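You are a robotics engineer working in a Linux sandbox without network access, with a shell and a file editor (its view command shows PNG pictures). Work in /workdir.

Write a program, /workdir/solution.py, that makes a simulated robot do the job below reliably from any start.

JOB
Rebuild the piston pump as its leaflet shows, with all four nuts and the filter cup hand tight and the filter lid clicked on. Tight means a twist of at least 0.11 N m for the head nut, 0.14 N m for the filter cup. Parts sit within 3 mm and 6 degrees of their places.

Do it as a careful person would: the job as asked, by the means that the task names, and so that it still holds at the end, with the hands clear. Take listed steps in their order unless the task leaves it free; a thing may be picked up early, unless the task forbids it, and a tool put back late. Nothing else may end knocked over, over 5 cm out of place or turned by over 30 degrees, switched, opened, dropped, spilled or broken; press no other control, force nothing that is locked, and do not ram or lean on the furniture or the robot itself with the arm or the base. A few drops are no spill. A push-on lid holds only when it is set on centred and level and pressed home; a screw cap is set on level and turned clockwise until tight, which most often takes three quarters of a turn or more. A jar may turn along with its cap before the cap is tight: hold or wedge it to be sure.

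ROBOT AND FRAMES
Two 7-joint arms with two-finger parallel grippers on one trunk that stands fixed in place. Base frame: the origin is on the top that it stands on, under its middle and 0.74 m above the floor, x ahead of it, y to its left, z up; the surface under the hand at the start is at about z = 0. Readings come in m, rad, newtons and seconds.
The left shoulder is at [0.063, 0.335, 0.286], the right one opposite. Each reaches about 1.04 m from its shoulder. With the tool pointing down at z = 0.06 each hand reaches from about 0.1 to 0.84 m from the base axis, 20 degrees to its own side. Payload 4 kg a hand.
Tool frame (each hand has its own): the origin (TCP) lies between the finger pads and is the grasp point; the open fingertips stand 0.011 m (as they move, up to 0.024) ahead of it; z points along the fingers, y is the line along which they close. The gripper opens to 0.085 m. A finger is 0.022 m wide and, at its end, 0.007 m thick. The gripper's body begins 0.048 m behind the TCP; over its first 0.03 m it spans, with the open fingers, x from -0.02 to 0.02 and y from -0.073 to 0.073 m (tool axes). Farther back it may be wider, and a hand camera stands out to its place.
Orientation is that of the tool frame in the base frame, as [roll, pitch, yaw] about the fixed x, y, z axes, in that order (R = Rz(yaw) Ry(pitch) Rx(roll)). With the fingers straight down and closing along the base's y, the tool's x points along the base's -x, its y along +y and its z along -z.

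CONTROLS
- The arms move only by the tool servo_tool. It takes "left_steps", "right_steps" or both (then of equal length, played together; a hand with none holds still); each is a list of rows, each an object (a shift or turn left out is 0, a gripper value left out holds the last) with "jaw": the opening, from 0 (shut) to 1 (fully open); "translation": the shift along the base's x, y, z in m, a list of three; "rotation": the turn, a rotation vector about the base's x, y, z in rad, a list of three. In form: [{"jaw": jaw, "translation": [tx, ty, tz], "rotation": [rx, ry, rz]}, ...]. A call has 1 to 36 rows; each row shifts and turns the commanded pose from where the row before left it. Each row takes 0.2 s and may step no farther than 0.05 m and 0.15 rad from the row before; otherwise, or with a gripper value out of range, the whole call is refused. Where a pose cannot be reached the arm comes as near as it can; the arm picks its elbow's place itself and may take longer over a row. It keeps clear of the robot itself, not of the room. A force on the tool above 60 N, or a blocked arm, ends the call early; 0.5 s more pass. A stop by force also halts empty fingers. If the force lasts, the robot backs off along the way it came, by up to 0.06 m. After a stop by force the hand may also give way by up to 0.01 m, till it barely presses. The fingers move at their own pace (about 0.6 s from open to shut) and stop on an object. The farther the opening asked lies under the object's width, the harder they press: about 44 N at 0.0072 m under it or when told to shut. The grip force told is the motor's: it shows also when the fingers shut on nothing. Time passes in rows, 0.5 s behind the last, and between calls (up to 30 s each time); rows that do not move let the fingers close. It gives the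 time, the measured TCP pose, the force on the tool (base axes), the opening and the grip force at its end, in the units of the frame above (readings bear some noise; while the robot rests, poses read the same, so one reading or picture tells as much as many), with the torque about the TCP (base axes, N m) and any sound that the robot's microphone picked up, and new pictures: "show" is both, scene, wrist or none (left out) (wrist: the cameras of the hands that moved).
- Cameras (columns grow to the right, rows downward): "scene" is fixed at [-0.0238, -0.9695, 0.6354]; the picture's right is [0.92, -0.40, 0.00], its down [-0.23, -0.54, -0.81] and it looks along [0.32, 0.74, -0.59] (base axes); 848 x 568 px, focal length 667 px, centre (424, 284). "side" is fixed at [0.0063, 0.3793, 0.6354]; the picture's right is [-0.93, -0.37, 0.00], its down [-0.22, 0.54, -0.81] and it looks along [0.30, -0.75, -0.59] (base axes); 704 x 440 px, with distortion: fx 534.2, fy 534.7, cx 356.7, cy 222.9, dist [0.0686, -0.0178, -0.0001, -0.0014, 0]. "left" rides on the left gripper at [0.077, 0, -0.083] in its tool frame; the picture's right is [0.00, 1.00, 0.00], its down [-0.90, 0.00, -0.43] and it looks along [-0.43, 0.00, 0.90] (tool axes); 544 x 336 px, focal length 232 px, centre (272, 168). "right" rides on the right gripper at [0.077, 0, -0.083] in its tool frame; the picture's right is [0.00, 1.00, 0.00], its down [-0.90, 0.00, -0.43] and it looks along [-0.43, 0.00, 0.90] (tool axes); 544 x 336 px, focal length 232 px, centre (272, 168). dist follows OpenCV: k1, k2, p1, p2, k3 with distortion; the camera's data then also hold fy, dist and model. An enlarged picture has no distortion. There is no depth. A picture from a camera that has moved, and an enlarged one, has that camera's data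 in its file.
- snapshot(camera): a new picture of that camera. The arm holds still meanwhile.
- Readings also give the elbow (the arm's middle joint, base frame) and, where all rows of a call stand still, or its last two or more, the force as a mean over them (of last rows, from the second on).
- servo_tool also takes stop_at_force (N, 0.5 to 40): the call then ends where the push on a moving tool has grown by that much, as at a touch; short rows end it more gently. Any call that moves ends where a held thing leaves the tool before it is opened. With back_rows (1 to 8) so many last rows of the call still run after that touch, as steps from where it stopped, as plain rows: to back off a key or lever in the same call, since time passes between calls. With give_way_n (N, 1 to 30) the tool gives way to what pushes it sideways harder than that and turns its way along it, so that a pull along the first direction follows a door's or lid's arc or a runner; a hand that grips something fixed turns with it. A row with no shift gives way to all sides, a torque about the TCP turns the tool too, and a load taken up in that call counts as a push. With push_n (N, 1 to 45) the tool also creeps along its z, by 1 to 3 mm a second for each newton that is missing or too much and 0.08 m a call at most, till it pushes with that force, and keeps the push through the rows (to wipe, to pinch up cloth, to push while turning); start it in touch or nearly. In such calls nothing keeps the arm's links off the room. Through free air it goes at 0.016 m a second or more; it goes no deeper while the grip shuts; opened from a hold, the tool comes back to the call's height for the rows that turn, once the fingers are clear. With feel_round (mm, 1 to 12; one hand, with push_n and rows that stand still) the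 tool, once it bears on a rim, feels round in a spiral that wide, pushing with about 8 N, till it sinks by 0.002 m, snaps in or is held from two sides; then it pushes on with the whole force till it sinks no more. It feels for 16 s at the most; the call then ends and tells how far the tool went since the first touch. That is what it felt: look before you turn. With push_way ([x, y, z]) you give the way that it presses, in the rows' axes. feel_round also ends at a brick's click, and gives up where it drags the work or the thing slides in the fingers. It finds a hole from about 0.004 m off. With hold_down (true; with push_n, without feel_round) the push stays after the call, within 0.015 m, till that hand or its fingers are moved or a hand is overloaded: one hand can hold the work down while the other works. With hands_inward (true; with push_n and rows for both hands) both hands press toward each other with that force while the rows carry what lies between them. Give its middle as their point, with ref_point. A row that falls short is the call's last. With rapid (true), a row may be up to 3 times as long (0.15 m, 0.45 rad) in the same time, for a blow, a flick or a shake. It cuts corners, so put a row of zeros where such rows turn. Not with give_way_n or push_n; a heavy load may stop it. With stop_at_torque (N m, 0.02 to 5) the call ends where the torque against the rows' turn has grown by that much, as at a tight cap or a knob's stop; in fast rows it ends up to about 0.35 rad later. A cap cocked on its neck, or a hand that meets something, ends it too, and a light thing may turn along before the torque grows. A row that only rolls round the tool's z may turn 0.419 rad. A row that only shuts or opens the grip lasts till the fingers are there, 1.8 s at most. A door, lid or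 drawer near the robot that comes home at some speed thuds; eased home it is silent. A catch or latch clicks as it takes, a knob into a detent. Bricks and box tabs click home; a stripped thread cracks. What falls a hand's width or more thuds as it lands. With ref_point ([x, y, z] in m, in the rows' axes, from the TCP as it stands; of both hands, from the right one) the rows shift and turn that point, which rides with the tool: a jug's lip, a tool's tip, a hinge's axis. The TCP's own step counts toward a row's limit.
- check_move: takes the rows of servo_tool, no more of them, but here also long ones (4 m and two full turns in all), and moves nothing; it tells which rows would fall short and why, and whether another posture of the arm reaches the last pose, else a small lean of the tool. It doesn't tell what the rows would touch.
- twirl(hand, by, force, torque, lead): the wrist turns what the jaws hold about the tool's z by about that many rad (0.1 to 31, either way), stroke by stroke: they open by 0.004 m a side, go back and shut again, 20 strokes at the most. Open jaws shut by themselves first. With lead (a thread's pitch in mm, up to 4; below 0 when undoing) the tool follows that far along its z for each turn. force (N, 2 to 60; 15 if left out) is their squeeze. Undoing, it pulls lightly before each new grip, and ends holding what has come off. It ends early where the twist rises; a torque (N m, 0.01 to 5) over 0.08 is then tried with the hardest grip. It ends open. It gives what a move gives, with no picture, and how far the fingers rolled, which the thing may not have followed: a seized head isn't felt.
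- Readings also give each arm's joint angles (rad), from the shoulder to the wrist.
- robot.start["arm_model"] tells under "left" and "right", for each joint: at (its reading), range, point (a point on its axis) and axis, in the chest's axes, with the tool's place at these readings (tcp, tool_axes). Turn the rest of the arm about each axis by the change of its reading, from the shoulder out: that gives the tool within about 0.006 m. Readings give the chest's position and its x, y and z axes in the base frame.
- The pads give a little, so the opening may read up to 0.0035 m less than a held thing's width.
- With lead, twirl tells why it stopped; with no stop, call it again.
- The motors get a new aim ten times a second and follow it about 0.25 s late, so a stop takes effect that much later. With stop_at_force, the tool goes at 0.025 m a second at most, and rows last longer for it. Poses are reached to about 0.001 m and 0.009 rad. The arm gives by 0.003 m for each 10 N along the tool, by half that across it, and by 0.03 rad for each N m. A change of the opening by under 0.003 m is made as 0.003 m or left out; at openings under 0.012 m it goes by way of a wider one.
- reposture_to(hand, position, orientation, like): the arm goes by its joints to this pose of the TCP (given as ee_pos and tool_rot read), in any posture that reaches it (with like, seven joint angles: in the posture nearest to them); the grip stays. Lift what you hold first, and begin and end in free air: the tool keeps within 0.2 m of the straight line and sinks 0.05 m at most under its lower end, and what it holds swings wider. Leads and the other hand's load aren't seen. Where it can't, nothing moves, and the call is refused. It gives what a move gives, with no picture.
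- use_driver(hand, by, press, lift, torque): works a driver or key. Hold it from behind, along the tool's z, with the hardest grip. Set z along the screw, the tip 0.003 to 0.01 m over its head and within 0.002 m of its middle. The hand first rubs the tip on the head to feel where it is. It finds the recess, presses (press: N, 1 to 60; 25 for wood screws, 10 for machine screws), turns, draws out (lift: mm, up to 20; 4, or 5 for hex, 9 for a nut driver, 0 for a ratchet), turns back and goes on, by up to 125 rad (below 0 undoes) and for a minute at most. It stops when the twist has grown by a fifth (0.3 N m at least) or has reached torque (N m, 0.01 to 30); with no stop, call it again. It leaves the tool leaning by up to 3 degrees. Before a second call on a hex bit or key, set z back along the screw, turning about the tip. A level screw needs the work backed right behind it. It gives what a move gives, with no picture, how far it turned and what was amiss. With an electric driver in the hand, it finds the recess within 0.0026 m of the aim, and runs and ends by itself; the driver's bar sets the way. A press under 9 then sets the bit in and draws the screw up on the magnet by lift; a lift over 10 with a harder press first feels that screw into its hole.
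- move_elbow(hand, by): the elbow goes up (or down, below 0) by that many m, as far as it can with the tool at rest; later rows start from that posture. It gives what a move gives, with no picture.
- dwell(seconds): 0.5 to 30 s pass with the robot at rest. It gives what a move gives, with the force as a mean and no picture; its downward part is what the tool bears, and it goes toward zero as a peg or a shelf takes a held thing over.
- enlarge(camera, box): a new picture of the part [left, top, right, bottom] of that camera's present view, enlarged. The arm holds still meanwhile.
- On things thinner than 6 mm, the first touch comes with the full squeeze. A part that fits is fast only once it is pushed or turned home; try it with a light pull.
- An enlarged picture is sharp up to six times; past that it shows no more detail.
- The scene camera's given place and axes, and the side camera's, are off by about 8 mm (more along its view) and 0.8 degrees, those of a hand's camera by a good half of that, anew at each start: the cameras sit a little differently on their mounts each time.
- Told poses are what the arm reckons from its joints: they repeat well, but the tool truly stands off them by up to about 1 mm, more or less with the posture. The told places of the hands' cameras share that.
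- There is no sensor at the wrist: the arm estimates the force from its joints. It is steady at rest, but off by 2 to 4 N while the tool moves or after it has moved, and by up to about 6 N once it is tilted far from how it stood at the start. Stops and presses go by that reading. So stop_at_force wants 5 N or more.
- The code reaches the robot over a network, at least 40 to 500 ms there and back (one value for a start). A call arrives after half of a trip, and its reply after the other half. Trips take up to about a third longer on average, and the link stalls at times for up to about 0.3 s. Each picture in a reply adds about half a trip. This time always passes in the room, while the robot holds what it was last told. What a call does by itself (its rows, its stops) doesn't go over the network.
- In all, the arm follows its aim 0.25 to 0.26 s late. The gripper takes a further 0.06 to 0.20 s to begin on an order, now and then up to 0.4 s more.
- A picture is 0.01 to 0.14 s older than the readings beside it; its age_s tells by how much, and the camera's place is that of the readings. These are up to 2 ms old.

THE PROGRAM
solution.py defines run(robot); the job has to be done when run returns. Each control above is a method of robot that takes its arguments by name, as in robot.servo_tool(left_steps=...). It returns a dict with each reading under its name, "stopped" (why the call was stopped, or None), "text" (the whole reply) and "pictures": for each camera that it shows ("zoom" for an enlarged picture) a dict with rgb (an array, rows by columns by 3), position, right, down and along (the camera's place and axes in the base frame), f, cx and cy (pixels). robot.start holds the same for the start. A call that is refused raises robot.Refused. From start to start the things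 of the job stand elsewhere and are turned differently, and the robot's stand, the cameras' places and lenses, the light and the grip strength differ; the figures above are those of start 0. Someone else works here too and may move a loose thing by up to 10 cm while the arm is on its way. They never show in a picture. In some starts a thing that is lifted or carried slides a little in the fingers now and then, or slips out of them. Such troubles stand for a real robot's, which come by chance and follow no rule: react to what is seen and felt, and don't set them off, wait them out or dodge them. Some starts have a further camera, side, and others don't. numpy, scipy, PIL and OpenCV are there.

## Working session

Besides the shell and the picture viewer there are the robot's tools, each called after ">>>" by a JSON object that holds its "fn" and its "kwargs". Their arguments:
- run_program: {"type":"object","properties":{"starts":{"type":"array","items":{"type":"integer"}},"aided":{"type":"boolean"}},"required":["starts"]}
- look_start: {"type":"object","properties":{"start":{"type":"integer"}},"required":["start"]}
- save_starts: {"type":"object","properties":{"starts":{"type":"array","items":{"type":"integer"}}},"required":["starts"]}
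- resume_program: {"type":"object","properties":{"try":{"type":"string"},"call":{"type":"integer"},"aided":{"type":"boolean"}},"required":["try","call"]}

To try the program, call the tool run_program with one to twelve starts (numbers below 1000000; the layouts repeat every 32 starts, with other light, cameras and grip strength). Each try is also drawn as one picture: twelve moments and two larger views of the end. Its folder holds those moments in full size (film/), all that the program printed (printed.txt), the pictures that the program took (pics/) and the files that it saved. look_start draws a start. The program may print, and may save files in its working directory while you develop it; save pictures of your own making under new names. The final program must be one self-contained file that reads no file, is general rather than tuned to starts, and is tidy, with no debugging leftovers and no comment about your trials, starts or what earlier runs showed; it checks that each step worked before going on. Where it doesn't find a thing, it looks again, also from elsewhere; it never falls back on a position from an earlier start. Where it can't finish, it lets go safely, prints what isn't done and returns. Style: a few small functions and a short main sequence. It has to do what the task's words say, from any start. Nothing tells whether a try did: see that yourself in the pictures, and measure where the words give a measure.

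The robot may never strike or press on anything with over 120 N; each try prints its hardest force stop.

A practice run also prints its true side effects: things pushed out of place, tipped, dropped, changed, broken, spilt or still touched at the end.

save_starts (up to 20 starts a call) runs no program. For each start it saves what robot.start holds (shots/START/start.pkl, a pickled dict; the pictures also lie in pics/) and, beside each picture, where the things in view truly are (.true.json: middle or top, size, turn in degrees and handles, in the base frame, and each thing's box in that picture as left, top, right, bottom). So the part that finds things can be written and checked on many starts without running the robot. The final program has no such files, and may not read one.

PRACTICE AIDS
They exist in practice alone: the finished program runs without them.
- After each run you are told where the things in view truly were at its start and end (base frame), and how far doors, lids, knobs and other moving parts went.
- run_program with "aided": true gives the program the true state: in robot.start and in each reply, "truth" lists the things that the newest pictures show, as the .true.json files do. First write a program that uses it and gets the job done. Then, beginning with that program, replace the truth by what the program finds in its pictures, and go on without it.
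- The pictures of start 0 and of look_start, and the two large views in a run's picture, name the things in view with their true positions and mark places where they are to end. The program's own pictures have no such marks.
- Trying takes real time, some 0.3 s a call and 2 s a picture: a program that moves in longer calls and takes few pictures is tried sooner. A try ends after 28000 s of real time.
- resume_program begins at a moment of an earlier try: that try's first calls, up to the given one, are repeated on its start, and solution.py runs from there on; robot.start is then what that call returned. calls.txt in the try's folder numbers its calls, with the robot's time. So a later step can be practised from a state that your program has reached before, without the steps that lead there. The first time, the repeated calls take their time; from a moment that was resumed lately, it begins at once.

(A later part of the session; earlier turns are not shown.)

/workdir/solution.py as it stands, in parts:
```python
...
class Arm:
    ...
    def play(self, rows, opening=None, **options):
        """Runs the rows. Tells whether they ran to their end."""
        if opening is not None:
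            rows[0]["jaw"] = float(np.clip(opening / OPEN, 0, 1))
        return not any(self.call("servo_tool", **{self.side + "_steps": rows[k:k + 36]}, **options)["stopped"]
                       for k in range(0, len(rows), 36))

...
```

```bash
cd /workdir; for r in 013 014 015 016 017; do echo == $r; sed -n '/^def run/,$p' runs/${r}_start15/solution.py | cut -c1-230; done | head -90
```

```text
== 013
def run(robot):
    robot,arm,pump,T=resume(robot)
    try:
      t0=time.time()
      r=arm.call('twirl',hand='right',by=31,lead=1.0,torque=0.15); log(time.time()-t0)
      w,v=look(arm,NUT,pump@pose((30,19,122),(0,0,2)),4,name='bench'); log('IN PUMP',desc(inv(pump)@w)); arm.shift(40*UP)
      for i in (1,):
        kind=NUT; seat=(*STUDS[i],122)
        held=pick(arm,kind,tr(T,kind,arm)[i])
        held=place(arm,kind,held,pump,np.array(seat),12,np.pi/2,stack_of(ITEMS))
        ok=arm.shift(-20*UP,step=1,stop_at_force=6)
        log('N',robot.n,arm.reading['right_joint angles'],time.time()-t0)
        for k in range(2):
          r=arm.call('twirl',hand='right',by=31,lead=1.0,torque=0.15); log(time.time()-t0)
          w,v=look(arm,NUT,pump@pose((*STUDS[i],122),(0,0,2)),4,name='bench'); log('IN PUMP',desc(inv(pump)@w))
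        arm.shift(40*UP)
    finally: pickle.dump(SHOTS,open('shots.pkl','wb'))
== 014
def run(robot):
    robot,arm,pump,T=resume(robot)
    try:
      t0=time.time()
      kind=NUT; seat=(*STUDS[2],122)
      held=pick(arm,kind,tr(T,kind,arm)[2])
      az=bearing(apply(pump,seat)-arm.shoulder)
      held=place(arm,kind,held,pump,np.array(seat),12,az+2.6,stack_of(ITEMS))
      ok=arm.shift(-20*UP,step=1,stop_at_force=6)
      log('N',robot.n,arm.reading['right_joint angles'],time.time()-t0)
      a=5*np.pi/3/13
      for k in range(6):
          arm.play([{'rotation':[0,0,-a],'translation':[0,0,-0.00083/13]} for _ in range(13)]+[{},{'jaw':21/85}]+[{'rotation':[0,0,a]} for _ in range(13)]+[{},{'jaw':5/85}])
          w,v=look(arm,NUT,pump@pose((*STUDS[2],127-k*0.83),(0,0,2)),4,name='bench'); log('IN PUMP',desc(inv(pump)@w),time.time()-t0,arm.reading['right_joint angles'])
      r=arm.call('twirl',hand='right',by=31,lead=1.0,torque=0.15); log(time.time()-t0)
      w,v=look(arm,NUT,pump@pose((*STUDS[2],122),(0,0,2)),4,name='bench'); log('IN PUMP',desc(inv(pump)@w))
      log('N',robot.n)
      arm.shift((0,0,0),(0,0,(bearing(w[:,0])-yaw_of(arm.tool)+np.pi/6)%(np.pi/3)-np.pi/6))
      probe(arm,14); arm.grip(22)
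      w,v=look(arm,NUT,w,4,name='probe'); log('IN PUMP',desc(inv(pump)@w))
      arm.shift(40*UP)
      kind=CUP; seat=(0,0,128)
      held=pick(arm,kind,tr(T,kind,arm)[0])
      held=place(arm,kind,held,pump,np.array(seat),10,np.pi/2,stack_of(ITEMS))
      ok=arm.shift(-20*UP,step=1,stop_at_force=6)
      w,v=look(arm,kind,arm.tool@held,3,name='down'); log('IN PUMP',desc(inv(pump)@w)); log('N',robot.n)
      r=arm.call('twirl',hand='right',by=31,lead=1.0,torque=0.2); log(time.time()-t0)
      w,v=look(arm,kind,w,4,name='tw'); log('IN PUMP',desc(inv(pump)@w))
    finally: pickle.dump(SHOTS,open('shots.pkl','wb'))
== 015
def run(robot):
    robot,arm,pump,T=resume(robot)
    try:
      t0=time.time()
      kind=NUT; seat=(*STUDS[2],122)
      held=pick(arm,kind,tr(T,kind,arm)[2])
      az=bearing(apply(pump,seat)-arm.shoulder)
      held=place(arm,kind,held,pump,np.array(seat),12,az+2.6,stack_of(ITEMS))
      ok=arm.shift(-20*UP,step=1,stop_at_force=6)
      log('N',robot.n,arm.reading['right_joint angles'],time.time()-t0)
      a=5*np.pi/3/13
      for k in range(6):
          arm.play([{'rotation':[0,0,-a],'translation':[0,0,-0.00083/13]} for _ in range(13)]+[{},{'jaw':21/85}]+[{'rotation':[0,0,a]} for _ in range(13)]+[{},{'jaw':5/85}])
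          w,v=look(arm,NUT,pump@pose((*STUDS[2],127-k*0.83),(0,0,2)),4,name='bench'); log('IN PUMP',desc(inv(pump)@w),time.time()-t0,arm.reading['right_joint angles'])
      r=arm.call('twirl',hand='right',by=31,lead=1.0,torque=0.15); log(time.time()-t0)
      w,v=look(arm,NUT,pump@pose((*STUDS[2],122),(0,0,2)),4,name='bench'); log('IN PUMP',desc(inv(pump)@w))
      log('N',robot.n)
      arm.shift((0,0,0),(0,0,(bearing(w[:,0])-yaw_of(arm.tool)+np.pi/6)%(np.pi/3)-np.pi/6))
      probe(arm,14); arm.grip(22)
      w,v=look(arm,NUT,w,4,name='probe'); log('IN PUMP',desc(inv(pump)@w))
      arm.shift(40*UP)
      kind=CUP; seat=(0,0,128)
      held=pick(arm,kind,tr(T,kind,arm)[0])
      held=place(arm,kind,held,pump,np.array(seat),10,np.pi/2,stack_of(ITEMS))
      ok=arm.shift(-20*UP,step=1,stop_at_force=6)
      w,v=look(arm,kind,arm.tool@held,3,name='down'); log('IN PUMP',desc(inv(pump)@w)); log('N',robot.n)
      r=arm.call('twirl',hand='right',by=31,lead=1.5,torque=0.2); r=arm.call('twirl',hand='right',by=31,lead=1.5,torque=0.2); log(time.time()-t0)
      w,v=look(arm,kind,pump@pose(seat),4,name='tw'); log('IN PUMP',desc(inv(pump)@w))
    finally: pickle.dump(SHOTS,open('shots.pkl','wb'))
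== 016
def run(robot):
    robot,arm,pump,T=resume(robot)
    try:
      t0=time.time(); done=0
      while done<5*2*np.pi:
          a=arm.station()[3]+2.6; done+=a; last=done>=10*np.pi
          arm.play(roll(-a,1)+[{'jaw':20/85}]+roll((4 if last else 5)*np.pi/3)+([] if last else [{'jaw':5/85}]))
          w,v=look(arm,NUT,pump@pose((*STUDS[1],128-done/6.28),(0,0,2)),3,name='bench'); log('IN PUMP',desc(inv(pump)@w),done,time.time()-t0)
      for k in range(5):
          r=arm.call('twirl',hand='right',by=np.pi,lead=1.0,torque=0.15); log(time.time()-t0,r['stopped'])
          if 'stopped' in r['text']: break
```

```bash
cd /workdir; for r in 017 018; do echo == $r; sed -n '/^def run/,$p' runs/${r}_start15/solution.py | cut -c1-200; sed -E "s/ q \[[^]]*\] el \[[^]]*\]//; s/servo_tool//" runs/${r}_start15/log.txt | cut -c1-210 | tail -32; done
```

```text
== 017
def run(robot):
    robot=Spy(robot); arm,left=Arm(robot,'right'),Arm(robot,'left')
    a=left.polar(left.tool); b=a.copy(); b[0]-=40; b[2]=390; c=np.array([400,0.9,400,a[3],0]); left.play(left.rows(left.arc([a,b,c])))
    go(arm,hand_pose((330,-105,200),0.7),300)
    def true(): 
        v=arm.picture((200,100,300,160)); log('     true-told',(v.tool-arm.tool)[:3,3],'roll',arm.station()[3])
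    true()
    for step in (0.145,0.2,0.28,0.41):
        log('step',step)
        for a in (2.4,-4.8,4.8,-2.4): arm.play(roll(a,step)); true()
    arm.play(roll(2.4,0.41)); true(); arm.call('dwell',seconds=3); arm.shift((0,0,30)); arm.shift((0,0,-30)); arm.call('move_elbow',hand='right',by=0.3); true()
    arm.play(roll(-4.8,0.41)); true(); arm.call('move_elbow',hand='right',by=0.3); true()
    for like in (1.5,-1.5):
      t=moved(arm.tool,turn=(0,0,like-arm.station()[3])); q=list(arm.reading['right_joint angles']); q[6]=like
      arm.call('reposture_to',hand='right',position=(t[:3,3]/1000).tolist(),orientation=Rotation.from_matrix(t[:3,:3]).as_euler('xyz').tolist(),like=q); true()
  #20 56.0  9 {} [ 329.6 -105.1  201. ] F [-1.1, 1.8, -0.8] M [-0.21, -0.18, 0.0] w 0.0851 0.0 []
     true-told [ 0.42 -0.89 -0.52] roll 2.4116811858227045
  #22 60.6  18 {} [ 329.3 -105.   200.9] F [0.8, 2.0, -1.2] M [-0.27, -0.2, 0.03] w 0.0851 0.1 []
     true-told [ 0.56 -1.2  -0.27] roll -2.4025777727456505
  #24 65.1  18 {} [ 329.7 -104.9  201.6] F [0.6, 0.8, -0.1] M [0.12, -0.14, -0.04] w 0.0851 0.1 []
     true-told [ 0.59 -1.04 -0.37] roll 2.4070703364275055
  #26 67.8  9 {} [ 329.5 -104.6  201.1] F [-0.1, 0.7, -2.5] M [-0.13, -0.23, -0.02] w 0.0851 0.1 []
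     true-told [ 0.65 -0.66 -0.18] roll -0.004283793972737551
step 0.41
  #28 70.4  6 {} [ 329.5 -105.1  201.1] F [-0.7, 0.4, -1.6] M [0.08, -0.25, 0.06] w 0.0851 0.1 []
     true-told [ 0.88 -1.04 -0.15] roll 2.410659689786028
  #30 74.8  12 {} [ 329.6 -104.6  200.9] F [-0.5, 0.5, -2.3] M [0.02, -0.38, -0.05] w 0.0851 0.0 []
     true-told [ 0.56 -1.03 -0.38] roll -2.404909781401911
  #32 79.2  12 {} [ 330.  -105.5  200.9] F [0.7, 0.3, 0.9] M [-0.03, -0.18, -0.03] w 0.0851 0.1 []
     true-told [ 0.41 -1.08 -0.11] roll 2.4018062015787045
  #34 81.7  6 {} [ 329.5 -104.7  201. ] F [0.1, 0.6, 0.3] M [-0.15, -0.01, -0.03] w 0.0851 0.1 []
     true-told [ 0.42 -0.79  0.02] roll -0.0031099478276263
  #36 84.4  6 {} [ 329.9 -105.   200.9] F [-0.1, 1.1, -1.4] M [-0.18, -0.15, 0.07] w 0.0851 0.0 []
     true-told [ 0.43 -1.01 -0.07] roll 2.4073741735366876
  #38 88.2 dwell 0 {'seconds': 3} [ 329.4 -104.9  200.7] F [-0.2, 1.2, -1.3] M [-0.2, -0.16, 0.07] w 0.0851 0.0 []
  #39 89.2  2 {} [ 329.6 -105.3  231.3] F [0.8, -0.3, -1.2] M [0.21, -0.07, -0.13] w 0.0851 0.0 []
  #40 90.2  2 {} [ 330.  -105.1  200.9] F [-0.5, 0.6, -1.2] M [0.1, -0.22, -0.04] w 0.0851 0.0 []
  #41 93.1 move_elbow 0 {'hand': 'right', 'by': 0.3} [ 329.6 -105.5  201. ] F [1.4, 1.3, -1.4] M [-0.08, -0.19, -0.17] w 0.0851 0.1 ['right hand out of reach, approached as far as the arm can: row 1']
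     true-told [ 0.36 -0.94 -0.13] roll 2.4020421892554866
  #43 97.8  12 {} [ 330.1 -105.4  200.4] F [0.2, 0.8, -1.0] M [-0.06, -0.13, -0.06] w 0.0851 0.2 []
     true-told [ 0.33 -0.62 -0.27] roll -2.398049267400932
  #45 100.8 move_elbow 0 {'hand': 'right', 'by': 0.3} [ 329.7 -105.7  201. ] F [2.1, 2.3, -2.0] M [-0.28, 0.09, -0.13] w 0.0851 0.1 ['right hand out of reach, approached as far as the arm can: row 1']
     true-told [ 0.53 -0.91 -0.19] roll -2.392623864500837
  #47 112.8 reposture_to 0 {'hand': 'right', 'position': [0.3297, -0.1057, 0.201], 'orientation': [3.138, 0.0020000000000000018, 2.1906238645008376], 'like': [1.311, 0.274, 0.777, 1.986, -0.236, 0.972, 1.5]} [ 
     true-told [ 0.25 -0.82 -0.09] roll 1.4909114880932188
  #49 122.5 reposture_to 0 {'hand': 'right', 'position': [0.32970000000000005, -0.1054, 0.2008], 'orientation': [3.1339999999999995, 0.002000000000000224, -0.8029114880932184], 'like': [1.157, 0.243, 0.565, 1.9
     true-told [ 0.69 -0.79 -0.13] roll -1.4857746730320258
== 018
def run(robot):
    robot,arm,pump,T=resume(robot)
    try:
      w,v=look(arm,NUT,pump@pose((*STUDS[0],122),(0,0,2)),4,name='bench'); log('IN PUMP',desc(inv(pump)@w),arm.station())
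      a=(bearing(w[:,0])-yaw_of(arm.tool)+np.pi/6)%(np.pi/3)-np.pi/6+np.pi/3*round((1-arm.station()[3])/(np.pi/3))
      arm.shift((0,0,1),(0,0,a)); arm.grip(0); log(yaws(arm))
      held=inv(arm.tool)@w
      for k in range(16):
          arm.shift((0,0,0),(0,0,-0.04)); w,v=look(arm,NUT,moved(w,turn=(0,0,-0.02)),1,name='probe')
          log('   tool %.1f nut %.1f Mz %.2f w %.1f'%(np.degrees(yaw_of(v.tool)),np.degrees(bearing(w[:,0])),arm.reading['right_moment'][2],arm.width),yaws(arm))
      arm.grip(22); arm.shift(40*UP)
    finally: pickle.dump(SHOTS,open('shots.pkl','wb'))
  #17 405.0  1 {} [ 349.1 -135.3  157.2] F [0.6, 0.9, -0.5] M [-0.08, -0.23, -0.01] w 0.0131 32.7 []
look 8 head nut probe [ 349.79 -136.7   121.34] yaw 3.1 tilt [0. 0.] moved [-0.07 -0.2  -0.11] score 0.73
   tool 60.6 nut 3.1 Mz -0.01 w 13.1 [('head', -90.0, [0.33, -0.105, 0.12]), (' nut', 33.0, [0.349, -0.135, 0.13]), (' cup', -140.0, [0.463, -0.102, 0.015])]
  #19 406.3  1 {} [ 349.1 -135.3  157.2] F [0.1, 1.6, -1.6] M [-0.14, -0.01, 0.16] w 0.0131 33.0 []
look 9 head nut probe [ 349.66 -136.7   121.62] yaw 1.7 tilt [0. 0.] moved [-0.13  0.    0.28] score 0.74
   tool 58.6 nut 1.7 Mz 0.16 w 13.1 [('head', -90.0, [0.331, -0.105, 0.12]), (' nut', 32.0, [0.349, -0.135, 0.13]), (' cup', -140.0, [0.463, -0.102, 0.015])]
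  #21 407.6  1 {} [ 349.1 -135.3  157.2] F [1.2, 1.2, -1.2] M [-0.23, -0.03, 0.28] w 0.0131 32.6 []
look 10 head nut probe [ 349.79 -136.62  121.29] yaw -0.5 tilt [0. 0.] moved [ 0.13  0.08 -0.33] score 0.74
   tool 56.1 nut -0.5 Mz 0.28 w 13.1 [('head', -90.0, [0.331, -0.105, 0.12]), (' nut', 29.0, [0.349, -0.135, 0.13]), (' cup', -140.0, [0.463, -0.102, 0.015])]
  #23 408.9  1 {} [ 349.1 -135.2  157.2] F [-2.1, 2.0, -2.9] M [-0.18, -0.21, 0.26] w 0.0136 33.3 []
look 11 head nut probe [ 349.76 -136.45  121.42] yaw -1.8 tilt [0. 0.] moved [-0.03  0.16  0.13] score 0.70
   tool 53.9 nut -1.8 Mz 0.26 w 13.6 [('head', -90.0, [0.331, -0.105, 0.12]), (' nut', 28.0, [0.349, -0.135, 0.13]), (' cup', -140.0, [0.463, -0.102, 0.015])]
  #25 410.2  1 {} [ 349.1 -135.3  157.2] F [0.0, 1.1, -1.7] M [-0.12, -0.15, 0.31] w 0.0136 32.9 []
look 12 head nut probe [ 349.74 -136.37  121.55] yaw -2.4 tilt [0. 0.] moved [-0.01  0.08  0.13] score 0.72
   tool 51.9 nut -2.4 Mz 0.31 w 13.6 [('head', -90.0, [0.331, -0.105, 0.12]), (' nut', 28.0, [0.349, -0.135, 0.13]), (' cup', -140.0, [0.463, -0.102, 0.015])]
  #27 411.5  1 {} [ 349.  -135.3  157.2] F [-0.8, 2.3, -2.2] M [-0.12, -0.05, 0.26] w 0.0141 32.5 []
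look 13 head nut probe [ 349.86 -136.55  121.7 ] yaw -2.8 tilt [0. 0.] moved [ 0.12 -0.17  0.15] score 0.71
   tool 49.1 nut -2.8 Mz 0.26 w 14.1 [('head', -90.0, [0.331, -0.105, 0.12]), (' nut', 27.0, [0.349, -0.135, 0.13]), (' cup', -140.0, [0.463, -0.102, 0.015])]
  #29 412.8  1 {} [ 348.9 -135.4  157.2] F [-2.2, 2.6, 0.6] M [-0.08, -0.1, 0.24] w 0.0141 32.9 []
look 14 head nut probe [ 349.81 -136.46  121.57] yaw -3.3 tilt [0. 0.] moved [-0.06  0.09 -0.13] score 0.74
   tool 47.2 nut -3.3 Mz 0.24 w 14.1 [('head', -90.0, [0.331, -0.105, 0.12]), (' nut', 27.0, [0.349, -0.135, 0.13]), (' cup', -140.0, [0.463, -0.102, 0.015])]
  #31 414.1  1 {} [ 349.2 -135.2  157.2] F [-2.6, 2.5, -0.3] M [-0.33, -0.04, 0.42] w 0.0141 32.4 []
look 15 head nut probe [ 349.84 -136.37  121.77] yaw -3.6 tilt [0. 0.] moved [0.03 0.09 0.2 ] score 0.76
   tool 44.9 nut -3.6 Mz 0.42 w 14.1 [('head', -90.0, [0.331, -0.105, 0.12]), (' nut', 26.0, [0.349, -0.135, 0.13]), (' cup', -140.0, [0.463, -0.102, 0.015])]
  #33 415.4  1 {} [ 349.2 -135.   157.1] F [1.8, 1.9, -2.4] M [-0.17, 0.14, 0.23] w 0.0144 32.9 []
look 16 head nut probe [ 349.7  -136.35  121.56] yaw -3.9 tilt [0. 0.] moved [-0.13  0.02 -0.21] score 0.75
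   tool 42.6 nut -3.9 Mz 0.23 w 14.4 [('head', -90.0, [0.331, -0.105, 0.12]), (' nut', 26.0, [0.349, -0.135, 0.13]), (' cup', -140.0, [0.463, -0.102, 0.015])]
  #35 416.7  1 {} [ 349.2 -135.   157.1] F [-1.9, 1.1, -0.8] M [0.14, -0.09, 0.13] w 0.0144 32.6 []
look 17 head nut probe [ 349.55 -136.45  121.57] yaw -4.3 tilt [0. 0.] moved [-0.16 -0.1   0.01] score 0.76
   tool 40.3 nut -4.3 Mz 0.13 w 14.4 [('head', -90.0, [0.331, -0.105, 0.12]), (' nut', 26.0, [0.349, -0.135, 0.13]), (' cup', -140.0, [0.463, -0.102, 0.015])]
  #37 418.6  2 {} [ 349.6 -135.3  157.2] F [0.6, -0.5, -0.8] M [0.13, -0.11, -0.05] w 0.0224 0.1 []
  #38 419.6  2 {} [ 349.5 -135.5  197.4] F [-0.5, 1.5, -3.2] M [-0.13, -0.28, -0.09] w 0.0224 0.1 []
```

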